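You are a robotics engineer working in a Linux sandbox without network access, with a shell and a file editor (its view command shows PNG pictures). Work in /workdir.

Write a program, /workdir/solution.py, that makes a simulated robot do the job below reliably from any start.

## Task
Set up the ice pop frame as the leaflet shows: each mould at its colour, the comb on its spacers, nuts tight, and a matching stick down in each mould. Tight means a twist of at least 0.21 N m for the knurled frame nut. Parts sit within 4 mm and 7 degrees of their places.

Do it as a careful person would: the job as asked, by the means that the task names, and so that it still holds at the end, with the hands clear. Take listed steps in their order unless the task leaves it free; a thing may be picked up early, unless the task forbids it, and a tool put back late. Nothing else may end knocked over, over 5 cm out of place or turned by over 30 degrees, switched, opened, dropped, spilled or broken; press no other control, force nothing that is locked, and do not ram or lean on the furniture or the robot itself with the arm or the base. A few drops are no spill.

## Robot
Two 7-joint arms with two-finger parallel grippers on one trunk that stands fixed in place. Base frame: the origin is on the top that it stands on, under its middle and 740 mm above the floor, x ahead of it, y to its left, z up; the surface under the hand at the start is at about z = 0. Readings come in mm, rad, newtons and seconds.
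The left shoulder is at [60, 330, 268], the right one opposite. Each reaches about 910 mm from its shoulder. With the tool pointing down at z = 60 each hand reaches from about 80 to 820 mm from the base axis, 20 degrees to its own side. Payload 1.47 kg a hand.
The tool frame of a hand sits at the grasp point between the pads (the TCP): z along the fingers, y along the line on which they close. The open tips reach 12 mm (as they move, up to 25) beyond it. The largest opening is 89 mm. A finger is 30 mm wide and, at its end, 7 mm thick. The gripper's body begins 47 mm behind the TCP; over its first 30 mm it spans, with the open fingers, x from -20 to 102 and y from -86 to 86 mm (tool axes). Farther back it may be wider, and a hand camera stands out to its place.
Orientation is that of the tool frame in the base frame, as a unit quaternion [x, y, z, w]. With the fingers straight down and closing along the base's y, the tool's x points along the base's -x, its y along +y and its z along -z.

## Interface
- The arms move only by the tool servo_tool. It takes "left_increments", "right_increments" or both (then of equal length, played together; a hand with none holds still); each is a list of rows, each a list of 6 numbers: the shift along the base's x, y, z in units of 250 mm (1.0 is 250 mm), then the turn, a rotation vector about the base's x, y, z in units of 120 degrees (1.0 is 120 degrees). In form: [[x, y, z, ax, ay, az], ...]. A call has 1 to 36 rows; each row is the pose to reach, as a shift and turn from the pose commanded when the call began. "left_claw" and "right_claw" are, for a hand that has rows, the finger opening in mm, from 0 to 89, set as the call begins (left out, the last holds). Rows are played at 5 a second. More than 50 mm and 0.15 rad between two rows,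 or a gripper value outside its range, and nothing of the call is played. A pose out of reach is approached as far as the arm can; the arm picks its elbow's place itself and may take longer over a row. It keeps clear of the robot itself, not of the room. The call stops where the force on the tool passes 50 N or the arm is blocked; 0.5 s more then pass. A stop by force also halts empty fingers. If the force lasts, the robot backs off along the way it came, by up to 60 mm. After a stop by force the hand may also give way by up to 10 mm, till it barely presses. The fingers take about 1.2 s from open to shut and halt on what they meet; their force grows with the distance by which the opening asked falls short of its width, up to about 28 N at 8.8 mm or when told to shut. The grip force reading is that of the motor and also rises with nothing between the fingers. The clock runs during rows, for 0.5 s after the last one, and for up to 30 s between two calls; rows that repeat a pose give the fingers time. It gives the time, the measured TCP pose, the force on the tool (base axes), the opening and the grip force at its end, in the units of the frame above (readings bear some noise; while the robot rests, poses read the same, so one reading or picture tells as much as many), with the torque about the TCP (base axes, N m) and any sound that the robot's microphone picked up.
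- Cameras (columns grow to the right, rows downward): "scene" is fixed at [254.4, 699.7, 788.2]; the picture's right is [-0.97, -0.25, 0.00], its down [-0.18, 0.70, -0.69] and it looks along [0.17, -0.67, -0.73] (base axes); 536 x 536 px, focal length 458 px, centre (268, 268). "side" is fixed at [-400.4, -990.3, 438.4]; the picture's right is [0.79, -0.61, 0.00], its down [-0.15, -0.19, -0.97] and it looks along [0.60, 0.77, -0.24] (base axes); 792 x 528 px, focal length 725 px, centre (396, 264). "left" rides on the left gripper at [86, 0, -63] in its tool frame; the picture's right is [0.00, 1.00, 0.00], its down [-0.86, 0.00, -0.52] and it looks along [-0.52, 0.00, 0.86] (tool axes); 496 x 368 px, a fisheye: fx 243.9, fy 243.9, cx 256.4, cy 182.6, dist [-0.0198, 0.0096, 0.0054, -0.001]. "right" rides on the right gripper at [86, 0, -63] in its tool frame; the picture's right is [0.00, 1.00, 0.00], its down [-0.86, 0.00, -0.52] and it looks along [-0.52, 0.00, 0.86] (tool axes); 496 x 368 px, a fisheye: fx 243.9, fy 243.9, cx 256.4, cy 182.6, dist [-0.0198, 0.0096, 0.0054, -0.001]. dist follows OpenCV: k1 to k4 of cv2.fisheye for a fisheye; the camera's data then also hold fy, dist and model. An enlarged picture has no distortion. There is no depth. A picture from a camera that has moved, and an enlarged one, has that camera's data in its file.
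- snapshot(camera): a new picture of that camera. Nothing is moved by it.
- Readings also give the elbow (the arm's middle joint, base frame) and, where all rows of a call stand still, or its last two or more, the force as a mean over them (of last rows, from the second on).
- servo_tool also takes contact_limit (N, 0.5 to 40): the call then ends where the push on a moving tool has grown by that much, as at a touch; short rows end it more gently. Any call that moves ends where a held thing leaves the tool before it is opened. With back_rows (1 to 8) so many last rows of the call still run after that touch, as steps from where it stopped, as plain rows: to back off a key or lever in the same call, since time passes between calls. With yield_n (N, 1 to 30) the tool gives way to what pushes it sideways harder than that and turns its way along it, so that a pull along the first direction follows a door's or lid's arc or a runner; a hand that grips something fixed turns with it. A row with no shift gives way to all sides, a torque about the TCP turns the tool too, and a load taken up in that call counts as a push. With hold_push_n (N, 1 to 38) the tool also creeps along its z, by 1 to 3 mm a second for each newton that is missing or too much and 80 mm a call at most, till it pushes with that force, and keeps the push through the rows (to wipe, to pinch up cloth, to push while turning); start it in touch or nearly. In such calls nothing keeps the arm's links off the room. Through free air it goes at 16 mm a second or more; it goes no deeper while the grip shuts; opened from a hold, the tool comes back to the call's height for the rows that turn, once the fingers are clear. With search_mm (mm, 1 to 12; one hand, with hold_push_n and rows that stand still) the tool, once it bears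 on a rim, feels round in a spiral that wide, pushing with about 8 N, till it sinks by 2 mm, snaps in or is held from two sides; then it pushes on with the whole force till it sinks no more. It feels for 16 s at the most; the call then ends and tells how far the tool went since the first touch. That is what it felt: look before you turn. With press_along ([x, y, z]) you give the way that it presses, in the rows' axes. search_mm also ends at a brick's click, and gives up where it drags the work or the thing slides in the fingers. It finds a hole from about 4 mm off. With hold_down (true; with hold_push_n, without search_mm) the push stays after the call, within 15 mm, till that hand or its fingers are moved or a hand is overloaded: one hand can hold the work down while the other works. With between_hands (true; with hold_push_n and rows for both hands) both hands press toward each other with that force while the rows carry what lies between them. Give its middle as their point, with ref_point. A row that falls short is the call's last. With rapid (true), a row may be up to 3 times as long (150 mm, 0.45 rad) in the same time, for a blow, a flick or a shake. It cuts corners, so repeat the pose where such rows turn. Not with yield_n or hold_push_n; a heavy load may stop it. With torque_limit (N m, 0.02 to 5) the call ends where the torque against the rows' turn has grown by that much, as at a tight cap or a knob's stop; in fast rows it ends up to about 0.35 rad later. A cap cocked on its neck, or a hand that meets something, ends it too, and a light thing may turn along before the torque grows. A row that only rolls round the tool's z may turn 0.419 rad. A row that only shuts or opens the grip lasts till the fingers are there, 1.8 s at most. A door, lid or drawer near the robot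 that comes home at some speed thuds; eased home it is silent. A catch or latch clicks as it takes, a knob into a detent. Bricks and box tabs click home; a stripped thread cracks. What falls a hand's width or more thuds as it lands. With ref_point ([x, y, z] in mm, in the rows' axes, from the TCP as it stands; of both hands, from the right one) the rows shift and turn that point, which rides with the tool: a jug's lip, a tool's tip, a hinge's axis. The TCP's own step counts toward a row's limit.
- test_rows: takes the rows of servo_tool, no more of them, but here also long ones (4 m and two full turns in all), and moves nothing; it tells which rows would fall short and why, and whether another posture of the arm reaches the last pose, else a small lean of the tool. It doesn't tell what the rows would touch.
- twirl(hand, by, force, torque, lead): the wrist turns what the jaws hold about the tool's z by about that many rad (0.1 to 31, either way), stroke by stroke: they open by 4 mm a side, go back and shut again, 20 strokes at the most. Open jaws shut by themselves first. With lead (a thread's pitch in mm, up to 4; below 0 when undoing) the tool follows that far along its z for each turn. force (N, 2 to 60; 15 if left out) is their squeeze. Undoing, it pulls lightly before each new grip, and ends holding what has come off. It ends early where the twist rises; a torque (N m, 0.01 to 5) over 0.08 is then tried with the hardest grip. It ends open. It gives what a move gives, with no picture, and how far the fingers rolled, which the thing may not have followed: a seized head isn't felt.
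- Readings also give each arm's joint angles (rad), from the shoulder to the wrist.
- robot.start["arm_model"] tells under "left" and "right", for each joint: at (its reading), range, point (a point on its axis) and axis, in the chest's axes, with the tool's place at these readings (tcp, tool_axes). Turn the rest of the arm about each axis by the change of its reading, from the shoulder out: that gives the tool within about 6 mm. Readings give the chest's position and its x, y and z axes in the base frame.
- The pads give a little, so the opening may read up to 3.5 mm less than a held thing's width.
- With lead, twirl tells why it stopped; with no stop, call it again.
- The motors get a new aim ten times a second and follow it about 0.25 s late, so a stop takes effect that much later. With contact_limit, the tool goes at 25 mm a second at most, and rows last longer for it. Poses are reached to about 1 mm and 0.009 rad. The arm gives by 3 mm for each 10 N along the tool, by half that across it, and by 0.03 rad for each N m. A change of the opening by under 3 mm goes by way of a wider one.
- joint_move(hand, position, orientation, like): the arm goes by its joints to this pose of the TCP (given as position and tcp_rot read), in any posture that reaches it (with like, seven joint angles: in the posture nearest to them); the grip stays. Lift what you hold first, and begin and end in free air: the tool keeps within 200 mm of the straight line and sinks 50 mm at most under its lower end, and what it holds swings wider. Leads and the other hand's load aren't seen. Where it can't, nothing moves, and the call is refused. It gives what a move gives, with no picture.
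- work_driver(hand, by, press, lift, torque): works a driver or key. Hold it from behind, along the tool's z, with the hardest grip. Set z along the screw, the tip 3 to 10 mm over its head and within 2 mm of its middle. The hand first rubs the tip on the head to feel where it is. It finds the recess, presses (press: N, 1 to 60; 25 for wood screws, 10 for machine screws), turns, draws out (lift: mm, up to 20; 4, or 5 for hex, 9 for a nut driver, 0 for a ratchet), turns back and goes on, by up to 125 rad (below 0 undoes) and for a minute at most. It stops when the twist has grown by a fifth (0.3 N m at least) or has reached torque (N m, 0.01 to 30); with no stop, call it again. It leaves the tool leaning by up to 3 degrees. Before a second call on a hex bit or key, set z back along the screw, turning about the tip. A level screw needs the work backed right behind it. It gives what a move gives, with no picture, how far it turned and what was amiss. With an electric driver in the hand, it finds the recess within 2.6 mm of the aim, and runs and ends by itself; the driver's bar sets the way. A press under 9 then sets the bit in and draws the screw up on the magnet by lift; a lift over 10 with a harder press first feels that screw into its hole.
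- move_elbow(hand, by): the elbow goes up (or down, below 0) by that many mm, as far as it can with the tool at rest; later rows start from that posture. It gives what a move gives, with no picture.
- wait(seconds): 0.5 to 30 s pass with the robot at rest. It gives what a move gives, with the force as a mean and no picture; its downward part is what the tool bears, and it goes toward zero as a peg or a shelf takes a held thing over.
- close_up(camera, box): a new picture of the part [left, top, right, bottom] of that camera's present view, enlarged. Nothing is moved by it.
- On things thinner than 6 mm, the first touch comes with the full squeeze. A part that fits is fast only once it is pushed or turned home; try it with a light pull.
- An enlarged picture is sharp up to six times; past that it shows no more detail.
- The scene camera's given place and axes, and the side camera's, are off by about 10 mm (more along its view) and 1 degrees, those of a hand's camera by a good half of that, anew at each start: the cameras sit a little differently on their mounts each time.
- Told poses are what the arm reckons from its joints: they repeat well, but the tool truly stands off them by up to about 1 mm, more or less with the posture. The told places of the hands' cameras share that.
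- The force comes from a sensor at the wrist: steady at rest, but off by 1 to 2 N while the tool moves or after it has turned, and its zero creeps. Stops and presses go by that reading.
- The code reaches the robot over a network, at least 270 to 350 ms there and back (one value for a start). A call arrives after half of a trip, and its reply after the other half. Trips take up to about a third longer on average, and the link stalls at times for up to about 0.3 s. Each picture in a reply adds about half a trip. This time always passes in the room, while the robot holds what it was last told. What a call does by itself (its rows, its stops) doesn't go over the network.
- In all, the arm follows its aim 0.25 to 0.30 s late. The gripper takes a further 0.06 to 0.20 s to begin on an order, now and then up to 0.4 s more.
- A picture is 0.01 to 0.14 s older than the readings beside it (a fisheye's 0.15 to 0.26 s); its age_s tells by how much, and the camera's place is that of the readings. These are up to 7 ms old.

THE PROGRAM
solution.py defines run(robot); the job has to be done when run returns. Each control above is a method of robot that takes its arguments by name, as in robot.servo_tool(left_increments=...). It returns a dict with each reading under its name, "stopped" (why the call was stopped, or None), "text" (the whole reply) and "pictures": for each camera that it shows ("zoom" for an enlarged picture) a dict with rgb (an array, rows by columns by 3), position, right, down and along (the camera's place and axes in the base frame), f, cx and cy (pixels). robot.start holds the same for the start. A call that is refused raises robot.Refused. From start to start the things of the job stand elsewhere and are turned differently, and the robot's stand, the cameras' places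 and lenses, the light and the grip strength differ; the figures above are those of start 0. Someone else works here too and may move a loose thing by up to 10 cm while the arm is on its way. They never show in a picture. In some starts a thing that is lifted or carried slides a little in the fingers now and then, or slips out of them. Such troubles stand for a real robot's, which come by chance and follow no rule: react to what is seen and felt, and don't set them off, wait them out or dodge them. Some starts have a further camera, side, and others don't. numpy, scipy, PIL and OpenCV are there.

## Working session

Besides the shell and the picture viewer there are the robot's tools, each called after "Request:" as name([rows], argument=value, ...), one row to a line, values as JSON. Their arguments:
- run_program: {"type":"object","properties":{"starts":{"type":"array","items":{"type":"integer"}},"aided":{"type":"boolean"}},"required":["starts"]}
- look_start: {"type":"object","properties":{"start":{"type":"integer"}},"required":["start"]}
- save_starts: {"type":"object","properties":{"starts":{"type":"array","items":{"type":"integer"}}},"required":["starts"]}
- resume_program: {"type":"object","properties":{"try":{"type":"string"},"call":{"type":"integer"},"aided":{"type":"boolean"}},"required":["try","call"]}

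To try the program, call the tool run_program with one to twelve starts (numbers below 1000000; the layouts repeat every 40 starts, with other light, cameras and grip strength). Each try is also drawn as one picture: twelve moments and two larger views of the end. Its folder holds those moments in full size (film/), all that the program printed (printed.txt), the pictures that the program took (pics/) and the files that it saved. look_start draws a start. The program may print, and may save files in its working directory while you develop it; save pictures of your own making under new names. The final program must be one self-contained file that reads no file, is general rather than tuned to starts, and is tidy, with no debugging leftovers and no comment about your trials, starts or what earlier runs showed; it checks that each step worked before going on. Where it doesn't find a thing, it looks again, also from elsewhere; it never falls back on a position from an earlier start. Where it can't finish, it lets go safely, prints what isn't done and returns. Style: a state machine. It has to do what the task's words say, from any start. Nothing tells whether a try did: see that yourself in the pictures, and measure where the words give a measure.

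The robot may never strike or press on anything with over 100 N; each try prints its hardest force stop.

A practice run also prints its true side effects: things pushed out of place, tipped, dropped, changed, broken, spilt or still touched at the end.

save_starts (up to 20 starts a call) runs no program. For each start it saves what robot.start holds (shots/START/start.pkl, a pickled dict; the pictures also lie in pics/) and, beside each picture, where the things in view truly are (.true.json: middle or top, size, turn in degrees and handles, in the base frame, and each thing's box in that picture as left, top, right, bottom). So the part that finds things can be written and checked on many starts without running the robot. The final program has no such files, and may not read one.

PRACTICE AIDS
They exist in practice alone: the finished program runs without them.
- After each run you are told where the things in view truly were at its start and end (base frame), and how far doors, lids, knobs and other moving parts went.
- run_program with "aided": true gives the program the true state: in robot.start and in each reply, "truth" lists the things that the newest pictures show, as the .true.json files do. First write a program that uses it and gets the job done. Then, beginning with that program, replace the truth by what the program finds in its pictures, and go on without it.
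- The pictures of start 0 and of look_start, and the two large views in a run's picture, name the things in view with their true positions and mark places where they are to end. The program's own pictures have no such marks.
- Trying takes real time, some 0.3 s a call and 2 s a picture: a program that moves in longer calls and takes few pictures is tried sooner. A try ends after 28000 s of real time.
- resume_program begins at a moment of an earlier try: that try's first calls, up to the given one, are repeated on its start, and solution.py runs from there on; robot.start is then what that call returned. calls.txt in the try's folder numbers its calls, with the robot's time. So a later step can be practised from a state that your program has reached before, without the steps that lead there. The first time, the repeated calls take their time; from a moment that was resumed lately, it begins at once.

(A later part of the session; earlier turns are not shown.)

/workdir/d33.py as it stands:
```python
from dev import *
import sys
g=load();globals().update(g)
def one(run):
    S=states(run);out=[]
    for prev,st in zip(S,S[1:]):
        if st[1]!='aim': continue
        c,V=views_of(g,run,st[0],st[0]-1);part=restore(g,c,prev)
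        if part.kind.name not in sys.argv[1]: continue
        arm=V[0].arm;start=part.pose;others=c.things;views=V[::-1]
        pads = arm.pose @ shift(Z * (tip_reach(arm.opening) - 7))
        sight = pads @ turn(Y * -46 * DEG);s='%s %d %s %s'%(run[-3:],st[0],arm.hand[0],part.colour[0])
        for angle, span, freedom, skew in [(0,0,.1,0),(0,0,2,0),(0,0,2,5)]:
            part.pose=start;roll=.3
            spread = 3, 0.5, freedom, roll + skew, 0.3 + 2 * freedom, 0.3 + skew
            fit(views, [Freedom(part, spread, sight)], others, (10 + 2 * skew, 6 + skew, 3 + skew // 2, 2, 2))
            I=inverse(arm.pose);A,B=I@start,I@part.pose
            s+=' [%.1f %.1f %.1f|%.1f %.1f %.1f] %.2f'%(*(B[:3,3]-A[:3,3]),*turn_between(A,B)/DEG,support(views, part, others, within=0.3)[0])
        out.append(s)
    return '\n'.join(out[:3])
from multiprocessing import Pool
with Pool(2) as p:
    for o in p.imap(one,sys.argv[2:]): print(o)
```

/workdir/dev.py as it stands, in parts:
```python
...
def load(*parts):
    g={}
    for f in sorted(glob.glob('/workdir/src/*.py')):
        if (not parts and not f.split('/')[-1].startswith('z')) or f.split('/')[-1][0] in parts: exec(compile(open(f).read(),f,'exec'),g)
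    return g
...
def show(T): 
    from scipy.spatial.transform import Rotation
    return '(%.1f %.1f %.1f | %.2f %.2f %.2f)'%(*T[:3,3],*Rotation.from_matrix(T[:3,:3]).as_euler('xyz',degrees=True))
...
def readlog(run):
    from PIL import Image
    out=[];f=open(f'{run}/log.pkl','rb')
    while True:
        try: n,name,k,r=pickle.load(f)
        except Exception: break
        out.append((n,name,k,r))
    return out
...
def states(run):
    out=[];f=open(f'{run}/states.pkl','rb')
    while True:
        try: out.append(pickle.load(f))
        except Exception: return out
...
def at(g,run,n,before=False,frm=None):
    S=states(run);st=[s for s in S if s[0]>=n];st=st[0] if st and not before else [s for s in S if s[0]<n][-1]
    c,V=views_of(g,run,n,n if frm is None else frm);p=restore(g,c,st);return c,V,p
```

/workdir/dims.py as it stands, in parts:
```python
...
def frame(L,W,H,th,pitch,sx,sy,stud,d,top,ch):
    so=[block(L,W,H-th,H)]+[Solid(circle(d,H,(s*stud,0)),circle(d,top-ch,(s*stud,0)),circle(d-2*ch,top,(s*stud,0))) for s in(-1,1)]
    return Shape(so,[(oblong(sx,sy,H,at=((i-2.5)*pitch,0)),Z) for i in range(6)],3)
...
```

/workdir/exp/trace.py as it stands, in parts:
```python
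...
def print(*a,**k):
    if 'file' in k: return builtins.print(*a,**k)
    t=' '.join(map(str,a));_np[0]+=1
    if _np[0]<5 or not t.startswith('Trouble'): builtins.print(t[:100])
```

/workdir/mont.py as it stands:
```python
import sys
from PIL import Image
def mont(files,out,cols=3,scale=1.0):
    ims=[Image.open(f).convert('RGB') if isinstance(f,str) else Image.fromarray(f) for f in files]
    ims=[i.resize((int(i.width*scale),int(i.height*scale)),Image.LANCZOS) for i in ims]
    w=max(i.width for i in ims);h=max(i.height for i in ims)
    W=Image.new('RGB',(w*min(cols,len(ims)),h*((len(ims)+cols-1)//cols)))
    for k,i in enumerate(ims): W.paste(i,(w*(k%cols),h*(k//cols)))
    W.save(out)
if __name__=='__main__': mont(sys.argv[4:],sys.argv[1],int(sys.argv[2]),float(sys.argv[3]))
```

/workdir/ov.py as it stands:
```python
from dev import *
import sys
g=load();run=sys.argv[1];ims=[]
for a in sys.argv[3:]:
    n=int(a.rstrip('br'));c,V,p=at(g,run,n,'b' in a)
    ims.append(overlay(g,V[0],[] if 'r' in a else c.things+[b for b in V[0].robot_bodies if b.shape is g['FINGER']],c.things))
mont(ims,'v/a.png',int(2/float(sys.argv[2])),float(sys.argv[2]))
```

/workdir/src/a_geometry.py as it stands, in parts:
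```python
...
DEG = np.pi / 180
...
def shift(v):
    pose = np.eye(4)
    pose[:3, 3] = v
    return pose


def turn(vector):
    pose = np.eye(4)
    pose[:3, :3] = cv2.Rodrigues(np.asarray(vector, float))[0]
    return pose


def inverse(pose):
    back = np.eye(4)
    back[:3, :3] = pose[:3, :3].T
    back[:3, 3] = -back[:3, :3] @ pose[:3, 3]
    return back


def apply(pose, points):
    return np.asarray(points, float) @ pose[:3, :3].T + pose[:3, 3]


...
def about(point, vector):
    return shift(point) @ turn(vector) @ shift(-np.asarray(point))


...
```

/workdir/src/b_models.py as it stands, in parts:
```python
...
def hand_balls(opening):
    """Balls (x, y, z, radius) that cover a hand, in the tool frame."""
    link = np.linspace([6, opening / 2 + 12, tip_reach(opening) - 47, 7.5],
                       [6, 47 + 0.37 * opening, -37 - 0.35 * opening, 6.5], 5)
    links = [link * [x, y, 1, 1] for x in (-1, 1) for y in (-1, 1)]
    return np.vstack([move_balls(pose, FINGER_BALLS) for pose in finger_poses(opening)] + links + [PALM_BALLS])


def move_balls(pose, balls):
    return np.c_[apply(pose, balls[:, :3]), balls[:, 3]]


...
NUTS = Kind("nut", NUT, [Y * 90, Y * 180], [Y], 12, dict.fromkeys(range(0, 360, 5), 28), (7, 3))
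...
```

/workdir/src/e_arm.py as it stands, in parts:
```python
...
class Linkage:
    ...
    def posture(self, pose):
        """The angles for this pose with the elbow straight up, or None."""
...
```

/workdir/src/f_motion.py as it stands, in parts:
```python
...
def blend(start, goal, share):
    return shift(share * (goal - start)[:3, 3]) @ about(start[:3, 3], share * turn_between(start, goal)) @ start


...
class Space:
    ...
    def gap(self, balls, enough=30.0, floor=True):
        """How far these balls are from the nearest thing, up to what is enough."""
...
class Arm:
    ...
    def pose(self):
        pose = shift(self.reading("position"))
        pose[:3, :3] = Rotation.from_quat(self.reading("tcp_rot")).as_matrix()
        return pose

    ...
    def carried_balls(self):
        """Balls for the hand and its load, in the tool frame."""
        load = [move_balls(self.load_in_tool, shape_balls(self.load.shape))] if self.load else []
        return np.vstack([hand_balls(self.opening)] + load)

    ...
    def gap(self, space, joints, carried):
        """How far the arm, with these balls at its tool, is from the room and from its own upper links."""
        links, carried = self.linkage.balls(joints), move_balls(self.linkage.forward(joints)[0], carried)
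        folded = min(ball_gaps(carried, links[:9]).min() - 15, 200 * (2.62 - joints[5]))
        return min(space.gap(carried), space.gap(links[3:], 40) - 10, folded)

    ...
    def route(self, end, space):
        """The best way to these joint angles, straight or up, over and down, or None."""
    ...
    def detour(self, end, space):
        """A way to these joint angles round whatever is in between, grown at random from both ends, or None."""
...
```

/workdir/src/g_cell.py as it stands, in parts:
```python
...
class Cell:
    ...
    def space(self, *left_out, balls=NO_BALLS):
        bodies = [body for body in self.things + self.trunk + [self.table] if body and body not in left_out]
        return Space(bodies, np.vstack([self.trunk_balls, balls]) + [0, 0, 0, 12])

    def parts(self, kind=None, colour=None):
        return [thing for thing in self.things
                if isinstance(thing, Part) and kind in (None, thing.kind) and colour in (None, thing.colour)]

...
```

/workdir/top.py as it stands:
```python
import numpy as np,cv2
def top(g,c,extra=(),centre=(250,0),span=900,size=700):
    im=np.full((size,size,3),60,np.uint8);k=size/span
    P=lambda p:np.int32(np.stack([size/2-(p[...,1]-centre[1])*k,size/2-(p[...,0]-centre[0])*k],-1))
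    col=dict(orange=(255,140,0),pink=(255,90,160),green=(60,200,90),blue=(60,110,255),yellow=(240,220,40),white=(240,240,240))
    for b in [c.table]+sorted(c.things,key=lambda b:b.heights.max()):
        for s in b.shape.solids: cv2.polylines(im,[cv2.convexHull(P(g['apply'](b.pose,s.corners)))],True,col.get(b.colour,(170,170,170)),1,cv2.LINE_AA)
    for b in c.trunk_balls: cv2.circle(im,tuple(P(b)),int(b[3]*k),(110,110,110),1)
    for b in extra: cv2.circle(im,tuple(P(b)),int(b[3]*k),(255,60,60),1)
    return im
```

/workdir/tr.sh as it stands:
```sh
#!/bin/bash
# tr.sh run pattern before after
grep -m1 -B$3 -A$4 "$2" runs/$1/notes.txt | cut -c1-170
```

```bash
cd /workdir && python3 d33.py stick runs/025_start{58,48}; python3 lg.py runs/025_start66 175 184 | cut -c1-210; python3 ov.py runs/025_start58 0.6 335 336 336b; cp v/a.png v/b.png; python3 - <<'E'
from dev import *
L=readlog('runs/025_start66')
for n,name,k,r in L:
    if 173<=n<=183 and isinstance(r,dict) and 'right_joint angles' in r: print(n,r['right_joint angles'],r['right_elbow'],r['left_joint angles'],r['left_position'],k.get('like') and np.round(k['like'],2))
E
```

```text
t58 317 r o [-0.4 0.0 0.2|0.1 -0.3 -0.1] 0.73 [-1.2 0.0 1.3|0.1 -0.2 0.0] 0.73 [-1.3 0.0 1.9|-0.0 0.1 2.9] 0.70
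t58 336 r o [-0.6 -0.2 0.2|-0.0 -0.5 -0.1] 0.58 [-1.2 -0.4 1.1|0.1 -0.2 -0.0] 0.62 [-1.6 -0.3 1.9|-0.1 -0.0 1.9] 0.64
t48 370 r o [-0.8 0.7 -0.5|-0.1 -0.2 -0.0] 0.58 [-1.3 0.8 0.5|-0.1 0.2 -0.0] 0.58 [-1.4 0.9 0.6|-0.1 0.2 -0.8] 0.57
t48 390 r o [-0.4 0.4 -0.1|-0.1 -0.2 -0.1] 0.63 [-0.8 0.5 0.7|-0.2 0.1 -0.1] 0.65 [-1.1 0.5 0.9|-0.1 -0.1 -1.4] 0.68
175 test_rows left 
176 308.8 servo_tool left {} rows 34 err [-1.  -0.3  0.1] [-0.2  0.   0.2] pos [260.8, 798.1, 264.5] F [-0.4, 1.1, -0.6] M [-0.1, -0.18, -0.17] g 33.9 0.0 
177 test_rows left 
178 312.3 servo_tool left {} rows 11 err [ 1.  -0.1  0.1] [-0.1  0.1 -0. ] pos [-178.9, 743.5, 276.7] F [-0.8, 1.3, -0.4] M [-0.15, -0.24, -0.18] g 33.9 0.0 
179 test_rows right 
180 321.2 servo_tool right {'right_claw': 34.0} rows 34 err [-0.4 -0.8 -1.2] [0.1 0.1 0.1] pos [572.2, -324.7, 237.2] F [0.6, 2.1, -2.0] M [-0.28, 0.05, 0.03] g 33.9 0.1 
181 test_rows right 
182 325.6 servo_tool right {'right_claw': 34.0} rows 19 err [145.8 -66.9  62.8] [ 4.1 -3.5 19.7] pos [340.5, 149.5, 138.0] F [0.8, 1.9, -1.7] M [-0.25, 0.1, 0.06] g 38.4 0.0 stopped in row 17 (right hand): the 
183 327.9 wait right {'seconds': 1.5}  pos [341.1, 149.3, 137.8] F [0.8, 1.1, -1.6] M [-0.29, 0.06, 0.07] g 35.5 0.2 
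184 331.7 servo_tool right {'contact_limit': 10} rows 2 err [0.5 1.3 0.7] [ 0.1  0.  -0. ] pos [348.0, 146.6, 187.9] F [0.0, -0.2, -0.3] M [0.02, 0.0, 0.0] g 35.2 0.1 
173 [-2.602, 0.0, -0.19, 1.899, 0.002, 1.244, -1.185] [11.0, -348.0, 560.9] [0.487, 0.623, 0.862, 1.637, -0.707, 1.129, -1.48] [327.4, -204.3, 154.9] None
176 [-2.602, 0.0, -0.19, 1.899, 0.002, 1.244, -1.185] [11.0, -348.0, 560.9] [-1.049, 0.14, -0.07, 1.763, -0.112, 1.278, -1.553] [260.8, 798.1, 264.5] None
178 [-2.601, 0.0, -0.192, 1.899, 0.002, 1.244, -1.185] [11.0, -348.0, 560.9] [-1.494, 0.002, -0.6, 1.899, 0.002, 1.244, -1.48] [-178.9, 743.5, 276.7] None
180 [-1.019, 0.298, 1.11, 1.829, -0.192, 1.192, -0.084] [156.9, -398.0, 540.9] [-1.492, 0.003, -0.6, 1.897, -0.002, 1.244, -1.478] [-178.9, 743.7, 276.8] None
182 [0.195, 0.574, 0.934, 1.808, -0.36, 0.991, 1.227] [234.0, -253.0, 497.0] [-1.492, 0.003, -0.602, 1.897, 0.0, 1.244, -1.478] [-179.1, 743.8, 276.9] None
183 [0.195, 0.574, 0.934, 1.806, -0.361, 0.993, 1.225] [234.0, -253.0, 497.0] [-1.492, 0.002, -0.602, 1.897, -0.002, 1.244, -1.478] [-178.9, 743.7, 276.8] None
```

View /workdir/v/b.png

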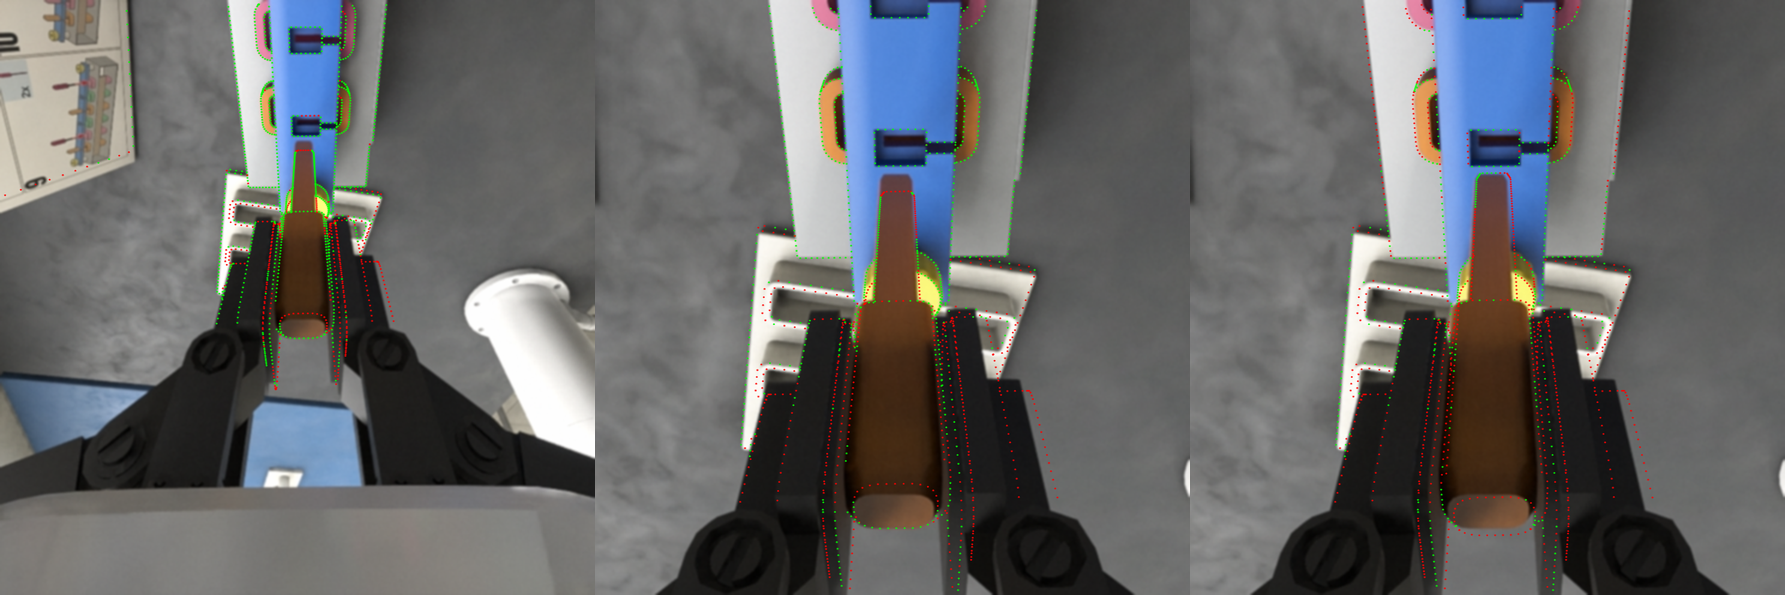

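```bash
cd /workdir && python3 - <<'E'
from dev import *
g=load();globals().update(g)
run='runs/025_start66';L=readlog(run)
c,V,p=at(g,run,180,True);a=c.arms[1];k=L[182][2];P=a.pose;sp=c.space();B=hand_balls(34.)
prev=P
for i,row in enumerate(np.array(k['right_increments'])):
    T=shift(row[:3]*250)@about(P[:3,3],row[3:]*120*DEG)@P
    if i>10: print(i+1,show(T),[round(sp.gap(move_balls(blend(prev,T,s),B)),1) for s in (.25,.5,.75,1)])
    prev=T
print(apply(c.frame.pose,[-170,0,130]),L[182][3]['stopped'])
E
```

```text
12 (420.1 81.1 177.6 | -173.24 4.65 14.05) [np.float64(30.0), np.float64(30.0), np.float64(30.0), np.float64(30.0)]
13 (393.1 108.0 163.2 | -173.63 5.75 9.49) [np.float64(30.0), np.float64(30.0), np.float64(30.0), np.float64(30.0)]
14 (364.0 132.5 148.6 | -174.22 6.81 4.88) [np.float64(28.4), np.float64(20.9), np.float64(15.5), np.float64(13.8)]
15 (333.0 154.7 134.0 | -175.02 7.78 0.22) [np.float64(11.9), np.float64(4.8), np.float64(-1.0), np.float64(-5.7)]
16 (300.3 174.2 119.4 | -176.01 8.62 -4.50) [np.float64(-5.6), np.float64(2.6), np.float64(11.6), np.float64(12.6)]
17 (266.2 191.1 104.7 | -177.16 9.31 -9.29) [np.float64(10.2), np.float64(9.7), np.float64(14.0), np.float64(22.1)]
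18 (230.9 205.2 90.0 | -178.45 9.80 -14.14) [np.float64(21.2), np.float64(19.2), np.float64(19.5), np.float64(22.0)]
19 (194.7 216.4 75.2 | -179.86 10.05 -19.04) [np.float64(26.1), np.float64(30.0), np.float64(30.0), np.float64(30.0)]
[336.04170864 136.77282019 129.66162536] stopped in row 17 (right hand): the force on the tool passed its limit at 50 N (the readings are from after the stop); the commanded pose is now the measured one
```

```bash
cd /workdir && python3 - <<'E'
from dev import *
g=load();globals().update(g)
run='runs/025_start66';L=readlog(run)
c,V,p=at(g,run,180,True);a=c.arms[1];k=L[182][2];P=a.pose;row=np.array(k['right_increments'][-1]);T=shift(row[:3]*250)@about(P[:3,3],row[3:]*120*DEG)@P
c,V,p=at(g,run,174);a=c.arms[1];sp=c.space();end=a.linkage.posture(T);B=a.carried_balls()
print(show(a.pose),a.joints,a.linkage.posture(a.pose),a.opening,[a.gap(sp,q,B) for q in (a.joints,a.linkage.posture(a.pose),end)])
r=a.route(end,sp);print(r and len(r))
r=a.detour(end,sp);print(len(r),[int(a.gap(sp,q,B)) for q in r])
E
```

```text
(-388.8 -493.6 277.6 | -179.92 -0.08 -92.27) [-2.602e+00  0.000e+00 -1.900e-01  1.899e+00  2.000e-03  1.244e+00
 -1.185e+00] [-2.79279305e+00  1.08066220e-03  0.00000000e+00  1.89605132e+00
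  1.96738479e-03  1.24526082e+00 -1.18253616e+00] 88.8 [np.float64(30.0), np.float64(30.0), np.float64(30.0)]
None
106 [30, 30, 30, 30, 30, 30, 30, 30, 30, 30, 30, 30, 30, 30, 30, 30, 30, 30, 30, 30, 30, 30, 30, 30, 30, 30, 30, 30, 30, 30, 30, 30, 30, 30, 30, 30, 30, 30, 30, 30, 30, 30, 30, 30, 30, 30, 30, 30, 30, 30, 30, 30, 30, 30, 30, 30, 30, 30, 30, 30, 30, 30, 30, 30, 30, 30, 30, 25, 16, 16, 16, 17, 18, 20, 22, 26, 30, 30, 30, 30, 30, 30, 30, 30, 30, 30, 30, 30, 30, 30, 30, 30, 30, 30, 30, 30, 29, 21, 14, 21, 15, 21, 19, 22, 30, 30]
```

```bash
cd /workdir && python3 - <<'E'
from dev import *
import os
g=load();globals().update(g)
np.set_printoptions(suppress=True,precision=2,linewidth=200)
for run in sorted(glob.glob('runs/02[45]*')):
    L=readlog(run);cur={};cnt=0
    for n,name,k,r in L:
        if name=='joint_move':
            cnt+=1;h=k['hand'];o='left' if h=='right' else 'right'
            if isinstance(r,str): print(run[5:],n,h[0],np.array(cur[h+'_joint angles']),np.array(k['like']),np.int32(k['position']),np.int32(cur[h+'_position']),'other',np.int32(cur[o+'_position']),r[:30])
        if isinstance(r,dict): cur.update(r)
    print(run[5:],cnt,end='; ')
E
```

```text
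024_start107 9; 024_start112 6; 024_start49 9; 024_start55 6; 024_start59 4; 024_start62 3; 024_start65 2; 024_start76 10; 024_start77 1; 024_start79 3; 024_start83 5; 024_start86 7; 025_start41 39 l [-2.94  0.57  1.81  2.18 -0.66  1.56 -0.44] [-2.16 -0.14  0.82  2.23 -0.15  1.3  -0.93] [101 686 193] [101 686 194] other [ 538 -329  276] it found no way there; nothing
025_start41 9; 025_start44 6; 025_start48 234 l [-0.57  0.78  1.89  2.4  -0.8   1.2   0.2 ] [ 1.17 -0.2   0.    2.46  0.    0.91 -0.43] [206 -18 162] [207 -18 161] other [-360 -682  387] it found no way there; nothing
025_start48 9; 025_start51 4; 025_start53 2; 025_start57 2; 025_start58 3; 025_start60 6; 025_start63 163 l [-0.96 -0.89 -1.31  1.83 -0.84  1.6   2.68] [-2.79  0.    0.    1.9   0.    1.24  2.05] [-388  493  276] [-388  493  276] other [226 386 111] it found no way there; nothing
025_start63 25; 025_start64 8; 025_start66 8; 025_start68 11; 
```

```bash
cd /workdir && python3 - <<'E'
from dev import *
from top import top
g=load();globals().update(g)
np.set_printoptions(suppress=True,precision=2,linewidth=200)
run='runs/025_start53'
c,V,p=at(g,run,334,True);a=c.arms[1];S=[s for s in states(run) if s[0]<=332][-1]
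c0,_,p0=at(g,run,332);a.load=p;a.load_in_tool=inverse(c0.arms[1].pose)@p0.pose;p.pose=a.pose@a.load_in_tool
sp=c.space(p);B=a.carried_balls();print(show(a.pose),a.joints,a.gap(sp,a.joints,B),show(p.pose))
for yaw in(0,np.pi):
    T=c.frame.pose@shift([-120,0,38+76+18])@turn(Z*yaw)@inverse(a.load_in_tool);e=a.linkage.posture(T);print(show(T),e,e is not None and a.gap(sp,e,B))
im=[top(g,c,span=1200,size=600)]
c,V,p=at(g,'runs/025_start60',264);print([show(q.pose) for q in c.parts(NUTS)]);im.append(top(g,c,centre=(150,-200),span=600,size=600))
cv2.imwrite('v/a.png',np.hstack(im)[...,::-1])
E
./tr.sh 025_start51 "TROUBLE drag" 5 6;./tr.sh 025_start64 "TROUBLE check" 5 3; grep -n "DROP" -A40 runs/025_start63/notes.txt | grep -v "refit\|recover\|frame True" | cut -c1-170 | head -40
```

```text
(429.8 -95.9 199.9 | 179.90 -0.05 130.87) [ 0.31 -0.08  0.25  2.21  0.02  1.   -1.74] 14.371142060724987 (430.4 -96.1 89.5 | -0.15 0.06 131.01)
(357.0 282.6 241.8 | -179.95 -0.10 -85.67) None False
(356.9 283.5 241.8 | -179.95 -0.10 94.33) None False
['(375.8 253.2 113.9 | 0.00 0.00 140.81)', '(139.8 -270.9 0.0 | 0.00 -0.00 -143.02)']
194   306     refit white spacer [1.1 -0.4 -1.3|-0.1 -0.9 0.3] 0.92
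194   306 == blue comb (254.3 58.4 0.0|-0.0 -0.0 -91.3) left w40/40 p22 r0 cost 3.6 -> (218.3 59.2 0.0|-0.0 -0.0 -91.3) cpu 1.4
201   319     refit blue comb [-0.3 -0.0 -0.0|0.0 0.0 0.1] 0.81
202   322   grip 40.2 [-0.2  0.4  0.2]
203   325 stopped servo_tool stopped in row 1 (left hand): the force on the tool changed by as much as was asked; the commanded pose now lies on the row's line, as far al
203   325 TROUBLE drag the blue comb caught on something
214   340     frame True [-1.4 0.3 0.1|0.0 -0.0 -0.0] 0.86 1484
214   340   recover cpu 1.0
214   340 == blue comb (220.6 59.3 0.0|0.0 -0.0 -91.7) right w36/50 p0 r0 cost 0.9 -> blue comb at +0 mm cpu 0.0
220   349     refit blue comb [1.2 -0.7 0.0|0.0 0.0 0.0] 1.01
222   354   grip 36.0 [0. 0. 0.]
229   358     load [-0.1 0.0 -0.2|0.1 -0.4 -0.0] 0.93 729
197   334     refit white spacer [0.1 -0.1 0.5|-0.2 -0.1 0.1] 1.00
197   334 == blue comb (78.7 -34.0 0.0|-0.0 -0.0 -89.2) left w40/40 p22 r0 cost 14.7 -> (132.7 -33.2 0.0|-0.0 -0.0 -89.2) cpu 0.8
211   369     refit blue comb [0.4 -0.2 -0.0|0.0 -0.0 0.0] 0.90
212   372   grip 40.8 [-0.2  0.2  0. ]
216   378     refit blue comb [0.6 0.1 -0.0|0.0 -0.0 0.0] 0.40
216   378 TROUBLE check the blue comb isn't where it was put
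227   393     frame True [-0.1 0.1 -0.3|0.0 -0.0 -0.0] 0.83 1260
227   393   recover cpu 1.0
227   393 == blue comb (128.8 -32.9 -0.0|-0.0 0.0 -83.4) left w36/50 p0 r0 cost 6.6 -> blue comb at +0 mm cpu 0.0
136:360   919 DROP orange stick (450.9 -54.3 128.8|-1.7 2.2 95.0)
137-363   925 TROUBLE travel the orange stick slipped out of the fingers
138-363   925 TROUBLE carry the orange stick slipped out of the fingers
141-374   941 == orange stick (400.0 -415.5 4.0|0.0 -0.0 96.0) right w16/30 p0 r0 cost 1.8 -> orange stick at +24 mm cpu 0.1
143-380   953   grip 16.0 [ 0.1 -0.2  0.5]
144-387   959     load [-0.5 -0.4 -0.5|0.6 0.1 0.0] 0.67 508
146-388   966   lower [0.4 0.5 0.4|0.0 -0.1 0.1] [-0.7 -0.6  2.6] [-0.01  0.01  0.  ]
149-391   969 TROUBLE choose the orange stick can't be gripped as it seems to lie
152-400   982 TROUBLE choose the orange stick can't be gripped as it seems to lie
156-427  1025 == orange stick (396.7 -18.5 6.0|-13.2 90.0 0.0) left w16/30 p-80 r0 cost 46.4 -> (183.8 68.5 6.0|30.0 90.0 0.0) cpu 0.3
158-433  1036   grip 16.0 [0.1 0.1 0.5]
159-440  1043     load [0.0 0.0 0.0|0.0 0.0 0.0] 0.20 526
160-441  1047 stopped servo_tool stopped in row 1 (left hand): the force on the tool changed by as much as was asked; the commanded pose now lies on the row's line, as fa
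161-441  1047   lower [-1.5 2.9 11.7|0.2 0.1 -0.3] [-0.8  1.   2.3] [-0.02 -0.08  0.03]
163-444  1050 TROUBLE check the orange stick isn't where it was put
164-457  1072     frame False [0.0 0.0 0.0|0.0 0.0 0.0] 0.24 902
165-463  1081     frame False [0.0 0.0 0.0|0.0 0.0 0.0] 0.40 1591
166-469  1092     frame False [0.0 0.0 0.0|0.0 0.0 0.0] 0.45 2683
167-475  1103     frame False [0.0 0.0 0.0|0.0 0.0 0.0] 0.46 3472
169-489  1126     frame False [0.0 0.0 0.0|0.0 0.0 0.0] 0.34 1143
170-495  1135     frame False [0.0 0.0 0.0|0.0 0.0 0.0] 0.48 2232
171-503  1150     frame False [0.0 0.0 0.0|0.0 0.0 0.0] 0.42 2726
172-509  1166     frame False [0.0 0.0 0.0|0.0 0.0 0.0] 0.54 3780
174-528  1197     frame False [0.0 0.0 0.0|0.0 0.0 0.0] 0.31 1197
175-534  1208     frame False [0.0 0.0 0.0|0.0 0.0 0.0] 0.50 1737
176-540  1216     frame False [0.0 0.0 0.0|0.0 0.0 0.0] 0.50 2228
```

View /workdir/v/a.png

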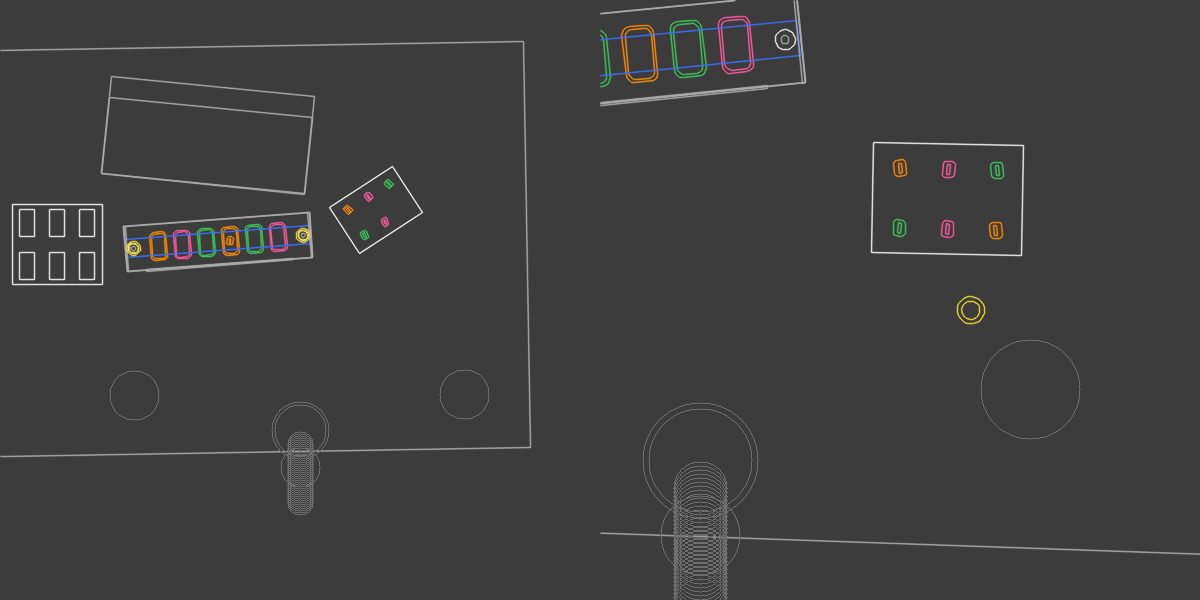

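```bash
cd /workdir && for s in 57 64 51; do echo $s; grep "DROP" -A400 runs/025_start$s/notes.txt | grep -v "recover\|frame True" | cut -c1-150 | sed -n 3,11p; done; echo 68;  grep "DROP" -A400 runs/025_start68/notes.txt | grep "==\|load\|lower" | cut -c1-150 | head -20; cat src/d_search.py | sed -n 1,215p
```

```text
57
330   798 TROUBLE carry the pink stick slipped out of the fingers
351   828 == pink stick (461.6 -240.6 4.0|0.0 -0.0 96.3) left w16/30 p0 r0 cost 3.7 -> pink stick at +120 mm cpu 0.1
359   848     refit pink stick [-0.1 1.0 0.0|0.0 0.0 0.9] 0.73
361   854   grip 16.1 [-0.2  0.1  0.2]
368   860     load [-0.4 0.4 -0.4|-0.8 -0.0 -0.0] 0.60 524
369   867   lower [0.6 -0.5 0.3|-0.2 -0.2 0.2] [-0.3  0.4  1.8] [ 0.04 -0.02  0.01]
372   870     refit pink stick [-0.3 3.1 0.7|1.1 0.2 -0.2] 0.65
372   870 == pink stick (412.4 -263.8 78.6|-89.7 87.9 -14.5) left w16/30 p90 r0 cost 42.5 -> (243.0 -60.7 6.0|-60.0 90.0 0.0) cpu 0.3
376   873     refit pink stick [-0.3 -0.6 0.3|0.2 2.0 0.2] 0.82
64
362   879 TROUBLE carry the orange stick slipped out of the fingers
373   892 == orange stick (365.2 -349.9 4.0|0.0 -0.0 112.2) right w16/30 p0 r0 cost 3.1 -> orange stick at +24 mm cpu 0.1
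380   908     refit orange stick [0.9 -0.0 -0.0|-0.0 0.0 -1.2] 0.87
382   914   grip 17.2 [ 0.2 -0.1  0.2]
391   926     load [-0.5 -0.2 -0.6|-0.4 -0.3 -0.1] 0.63 576
392   933 stopped servo_tool stopped in row 20 (right hand): the force on the tool changed by as much as was asked; the commanded pose now lies on the
392   933   lower [0.6 -0.4 0.4|0.0 -0.0 0.0] [-0.2  0.   0.5] [0.02 0.03 0.02]
395   937     refit orange stick [1.8 -7.1 -1.7|-4.1 -0.5 2.3] 0.76
395   937 == orange stick (335.7 -102.4 6.0|15.9 90.0 0.0) right w16/30 p-90 r0 cost 39.5 -> (347.8 31.5 6.0|30.0 90.0 0.0) cpu 0.3
51
373   855 TROUBLE carry the pink stick slipped out of the fingers
395   888 == pink stick (325.3 -270.7 4.0|0.0 0.0 85.0) right w16/30 p0 r0 cost 1.2 -> pink stick at +120 mm cpu 0.1
399   892     refit pink stick [0.9 0.2 -0.0|0.0 0.0 -1.7] 0.85
401   898   grip 16.1 [-0.1  0.   0.1]
408   903     load [-0.1 -0.6 -0.1|0.7 0.1 0.0] 0.55 576
409   910   lower [0.7 0.3 0.1|-0.0 -0.2 0.1] [0.1 0.  0. ] [0.01 0.01 0.  ]
412   913     refit pink stick [2.2 -7.8 -0.7|-4.1 -1.2 -0.0] 0.74
412   913 == pink stick (484.1 -139.1 8.0|90.0 0.0 -73.4) right w12/19 p-130 r0 cost 79.1 -> (541.0 -92.5 8.0|90.0 0.0 -90.0) cpu 0.6
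416   919     refit pink stick [-0.6 0.1 -0.0|0.0 0.0 -0.1] 0.83
68
414   948 == pink stick (362.4 -357.2 4.0|0.0 0.0 85.7) left w16/30 p-10 r0 cost 4.3 -> pink stick at +120 mm cpu 0.1
432   977     load [-2.2 0.4 2.7|0.0 -1.7 0.0] 0.75 506
433   984   lower [-0.2 -1.9 -0.9|-0.4 0.2 0.1] [ 0.  -3.1  1. ] [-0.14  0.02 -0.01]
436   988 == pink stick (340.4 -249.1 6.0|0.8 90.0 0.0) right w16/23 p50 r0 cost 44.4 -> pink stick at -72 mm cpu 0.1
578  1208 == pink stick (333.9 -246.9 6.7|89.3 -81.8 92.9) right w16/23 p50 r0 cost 66.5 -> pink stick at -72 mm cpu 0.1
593  1234     load [1.1 0.3 2.4|-0.3 -0.2 -0.4] 0.74 386
594  1241   lower [0.3 -0.1 3.1|-0.1 -0.0 0.0] [-0.4 -0.2  0.8] [0.03 0.01 0.01]
597  1262   lower [0.5 0.2 -1.0|0.1 -0.1 -0.0] [-5.9 -6.5  9.4] [0.15 0.18 0.27]
600  1266 == green stick (423.0 -405.0 4.0|0.0 0.0 88.4) right w16/30 p0 r0 cost 1.5 -> green stick at +72 mm cpu 0.1
624  1299 == green stick (365.0 -304.4 4.0|0.0 0.0 100.7) left w16/30 p-10 r0 cost 4.3 -> green stick at -24 mm cpu 0.2
630  1311 == green stick (364.5 -306.4 4.0|-0.0 0.0 89.0) left w16/30 p-10 r0 cost 2.7 -> green stick at -24 mm cpu 0.2
642  1325     load [0.3 0.1 0.4|-0.2 -0.1 0.1] 0.72 554
643  1332   lower [-0.6 -0.9 -0.1|-0.2 0.1 -0.3] [-1.2 -0.4 -0.3] [ 0.01 -0.02  0.02]
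646  1335 == green stick (423.4 -402.2 4.0|-0.0 0.0 93.4) right w16/30 p0 r0 cost 7.8 -> green stick at +72 mm cpu 0.1
663  1362     load [-1.8 -0.2 1.7|0.5 -0.7 0.0] 0.62 542
664  1369   lower [-0.0 0.1 -0.6|0.1 0.2 -0.1] [-0.5  0.3  0. ] [-0.06 -0.01  0.  ]


# ---------------------------------------------------------------- finding things

class Ground:
    """A grid over a part of the room, on which views are laid as if all that they show were at one height."""

    def __init__(self, pose, size, cell):
        self.counts = [fft.next_fast_len(int(side / cell)) for side in size]
        self.cell = cell
        self.pose = pose @ shift([-cell * self.counts[0] / 2, -cell * self.counts[1] / 2, 0])
        rows, columns = np.indices(self.counts[::-1]) * cell
        self.points = apply(self.pose, np.dstack([columns, rows, 0 * rows]))

    def lay(self, view, image, z):
        relative = inverse(view.pose) @ self.pose @ shift(Z * z)
        lens = np.array([[view.f, 0, view.centre[0]], [0, view.f, view.centre[1]], Z])
        warp = lens @ relative[:3, [0, 1, 3]] * [self.cell, self.cell, 1]
        laid = cv2.warpPerspective(image, warp, self.counts, flags=cv2.INTER_LINEAR | cv2.WARP_INVERSE_MAP)
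        laid[(self.points + Z * z - view.eye) @ view.pose[:3, 2] < 30] = 0
        return laid

    def edges(self, views, z, known=()):
        """The edges at height z on which the views agree: their strength, and twice their angle as its phase."""
        total, count = 0, 1.5
        for view in views:
            shown = self.lay(view, np.uint8(view.open_pixels(known)), z)
            shown = cv2.erode(shown, np.ones((5, 5), np.uint8))
            laid = self.lay(view, np.log(cv2.GaussianBlur(view.rgb, (0, 0), self.cell / 5) + 25), z)
            slope = cv2.Sobel(laid, -1, 1, 0) + 1j * cv2.Sobel(laid, -1, 0, 1)
            doubled = np.square(slope).mean(2)
            total, count = total + shown * doubled / (np.abs(doubled) + 0.15), count + shown
        return ndimage.gaussian_filter(total / count, 0.8)

    def match(self, views, shape, heights, yaws, known=(), bears=()):
        """The likeliest level poses of a shape, by its edges at these heights. It may have to bear some points."""
        layers = []
        for z in heights:
            level = (np.abs(shape.points[:, 2] - z) < 0.1) & (np.abs(shape.tangents[:, 2]) < 0.1)
            spectrum = fft.fft2(self.edges(views, z, known).astype(np.complex64))
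            layers.append((spectrum, shape.points[level] @ [1, 1j, 0], shape.tangents[level] @ [1, 1j, 0]))
        peaks = []
        for yaw in yaws:
            total = 0
            for spectrum, points, tangents in layers:
                cells = points * np.exp(1j * yaw) / self.cell
                marks = np.zeros_like(spectrum)
                marks[np.rint(cells.imag).astype(int), np.rint(cells.real).astype(int)] = -tangents ** 2
                total = total + spectrum * np.conj(fft.fft2(marks) * np.complex64(np.exp(2j * yaw)))
            score = fft.ifft2(total).real
            turned = turn(Z * (yaw + heading(self.pose[:3, 0])))
            for point in bears:
                score *= np.all(np.abs((point - self.points) @ turned[:3, :2]) < shape.high[:2] - 30, axis=2)
            best = np.unravel_index(np.argmax(score), score.shape)
            peaks.append((score[best], shift(self.points[best]) @ turned))
        poses = []
        for _, pose in sorted(peaks, key=lambda peak: -peak[0]):
            if all(norm(apply(pose, shape.corners) - apply(other, shape.corners)).max() > 8 * self.cell
                   for other in poses):
                poses.append(pose)
        return poses[:6]


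def find_table(views, shoulders):
    ground = Ground(flat(350, 0, 0), (2300, 2700), 9.0)
    return Body(TABLE, ground.match(views, TABLE, [0], np.arange(-75, 76) * DEG, bears=shoulders)[0])


SOCKETS = {(MOULD, RACK): np.array([[x, y, 8.0] for x, y in CUPS]),
           (STICK, HOLDER): np.array([[x, y, 4.0] for x in (-48, 0, 48) for y in (-30, 30)])}
FIXTURES = {FRAME: ([PLATE_TOP], np.arange(0, 180, 1.5), None), LEAFLET: ([6, 264], np.arange(-130, -49, 1.5), None),
            RACK: ([5.5, 29], np.arange(0, 180, 3), "white"), HOLDER: ([74], np.arange(0, 180, 4), "white")}


def find_fixture(views, shape, table, known, least_share=0.45):
    """The frame, the leaflet, the rack or the stick holder, or None if the views don't show it well."""
    heights, yaws, colour = FIXTURES[shape]
    best, best_share = None, least_share
    for pose in Ground(table.pose, TABLE_SIZE, 4.0).match(views, shape, heights, yaws * DEG, known):
        body = Body(shape, pose, colour)
        fit(views, [Freedom(body, ON_TABLE)], known, (4, 2))
        share = support(views, body, known)[0] * (min(1, 0.4 + colour_share(views, body, known)) if colour else 1)
        if share > best_share:
            best, best_share = body, share
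        if best_share > 0.75:
            break
    return best


def colour_share(views, body, others):
    """The share of a body's open outline that has its colour."""
    others = [other for other in others if other is not body]
    solid = body.shape.solids[0]
    points = apply(body.pose, np.vstack([solid.middle + share * (solid.corners - solid.middle) for share in (0.4, 0.8)]))
    right = total = 1
    for view in views:
        shown = view.shows(points, [other for other in others if may_overlap(view.eye, body, other)])
        columns, rows = np.int32(np.rint(view.project(points[shown]))).T
        right, total = right + view.mask(body.colour)[rows, columns].sum(), total + len(rows)
    return right / total


class Part(Body):
    """A part of the job. It is at rest if it lies flat on the table or sits in a socket, and else it may lean."""

    def __init__(self, kind, colour, pose):
        super().__init__(kind.shape, pose, colour)
        self.kind = kind
        self.at_rest = self.studied = False
        self.seat = None

    def __str__(self):
        return f"{self.colour} {self.kind.name}"

    @property
    def bulk(self):
        return apply(self.pose, self.kind.middle)

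    def balls(self):
        return move_balls(self.pose, shape_balls(self.shape))

    def freedom(self):
        return Freedom(self, (30, 30, 0, 0, 0, 0 if self.stands_round else 20) if self.at_rest else (3, 3, 3, 5, 5, 5))

    @property
    def stands_round(self):
        return self.kind.is_round and abs(self.pose[2, 2]) > 0.9

    def settle(self, bodies, lean=10 * DEG, gap=9.0):
        """Sets the part level on what is under it, if it is within that lean and gap of lying so."""
        twins = [self.pose @ turn(Z * angle) for angle in np.arange(0, 360, 3 if self.kind.is_round else 180) * DEG]
        twins += [twin @ about(self.kind.middle, X * np.pi) for twin in twins if self.kind is SPACERS]
        twin, rest = max(itertools.product(twins, self.kind.rests), key=lambda pair: pair[0][2, :3] @ pair[1][2, :3])
        levelling = lean_between(twin[:3, :3] @ rest[2, :3], Z)
        pose = about(self.bulk, levelling) @ twin
        levels = [0.0]
        for body in bodies:
            local = apply(inverse(body.pose), self.bulk)
            if body is self or np.any(local[:2] < body.shape.low[:2]) or np.any(local[:2] > body.shape.high[:2]):
                continue
            levels.append(apply(body.pose, body.shape.solids[0].corners)[:, 2].max())
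            for socket in SOCKETS.get((self.shape, body.shape), []):
                if norm(local - self.kind.middle - socket) < 14 and tilt_of(self.pose) < 2 * lean:
                    self.pose, self.at_rest = body.pose @ shift(socket), True
                    return
        above = min(apply(pose, self.shape.corners)[:, 2].min() - np.array(levels), key=abs)
        if norm(levelling) < lean and abs(above) < gap:
            self.pose = shift(-Z * above) @ pose
            self.at_rest = self.heights.min() < 7

    def close_in(self, views, others):
        """Fits the part roughly, by the outline of its colour, from a few mm and degrees away."""
        scale = max(view.scale(self.bulk) * view.holds(view.project(self.bulk)) for view in views)
        if scale > 1.5 or not self.at_rest:
            reaches = np.clip(np.int32(scale * np.array([8, 6, 4, 3, 2, 2])), 3, 24)
            fit(views, [self.freedom() if self.at_rest else Freedom(self, ANY_WAY)], others, reaches, by_colour=True)

    def refit(self, views, others, span=0.0):
        """Fits the part anew, from up to span away and in each of its likenesses. Returns its share of support."""
        start, results = self.pose, []
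        for bonus, likeness in zip((0.02, 0), [np.eye(4)] + self.kind.likenesses):
            self.pose = start @ likeness
            if self.kind is STICKS and self.pose[2, 2] < -0.7:
                continue
            if span:
                slide(views, self, others, span)
            fit(views, [self.freedom()], others, (6, 3, 2, 2) if span else (3, 2, 2))
            results.append((support(views, self, others)[0] + bonus, self.pose))
        share, self.pose = max(results, key=lambda pair: pair[0])
        return share


class Evidence:
    """For each view, how much each pixel speaks for or against a part of one kind and colour that isn't known yet."""

    def __init__(self, views, kind, colour, known):
        self.views, self.kind, self.weights = views, kind, []
        for view in views:
            own = view.mask(colour)
            fresh = own & view.open_pixels()
            for body in known:
                if (body.colour or "white") == colour:
                    over = [other for other in known if other.heights.min() > body.heights.max()]
                    fresh &= ~view.covered([body], 2 if colour == "white" else 1) | view.covered(over)
            _, patches, stats, middles = cv2.connectedComponentsWithStats(np.uint8(fresh))
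            scales = np.array([view.scale(point) for point in view.at_height(np.nan_to_num(middles), 60)])
            vast = stats[:, cv2.CC_STAT_AREA] > 1.2 * kind.area * scales ** 2
            weight = np.where(view.mask("dark") & ~view.covered(known), -1.0, -0.35)
            weight[own] = 0
            weight[fresh] = np.where(view.covered([b for b in known if b.colour is None]), 0.5, 1.0)[fresh]
            weight[fresh & vast[patches]] = -0.1
            self.weights.append(np.float32(weight * view.open_pixels()))

    def likely_points(self, ground, count, dice):
        """Points drawn from where the views agree on the colour."""
        heights = np.arange(8, 145, 12)
        votes = np.array([sum(ground.lay(view, weight, z) for view, weight in zip(self.views, self.weights))
                          for z in heights], float)
        votes = np.maximum(votes - 0.4 * votes.max(), 0) ** 2 + 1e-12
        layer, *cell = np.unravel_index(dice.choice(votes.size, count, p=votes.ravel() / votes.sum()), votes.shape)
        return ground.points[tuple(cell)] + heights[layer, None] * Z

    def score(self, middles, axes):
        """The weighted area that a part's outline covers in all views, for many poses at once."""
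        skin = np.float32((self.kind.skin - self.kind.middle) @ axes.transpose(0, 2, 1) + middles[:, None])
        total = 0
        for view, weight in zip(self.views, self.weights):
            pixels = np.float32(view.project(skin))
            areas = np.abs(np.einsum("hj,hjk->hk", unit(view.eye - middles), axes) @ self.kind.skin_normals.T) / 2
            total = total + np.sum(areas * cv2.remap(weight, pixels, None, cv2.INTER_LINEAR), axis=1)
        return total

    def evolve(self, middles, axes, tipping, dice):
        """The best score and pose that grow out of these poses by ever smaller random changes."""
        for spread in np.geomspace(1, 0.12, 9):
```

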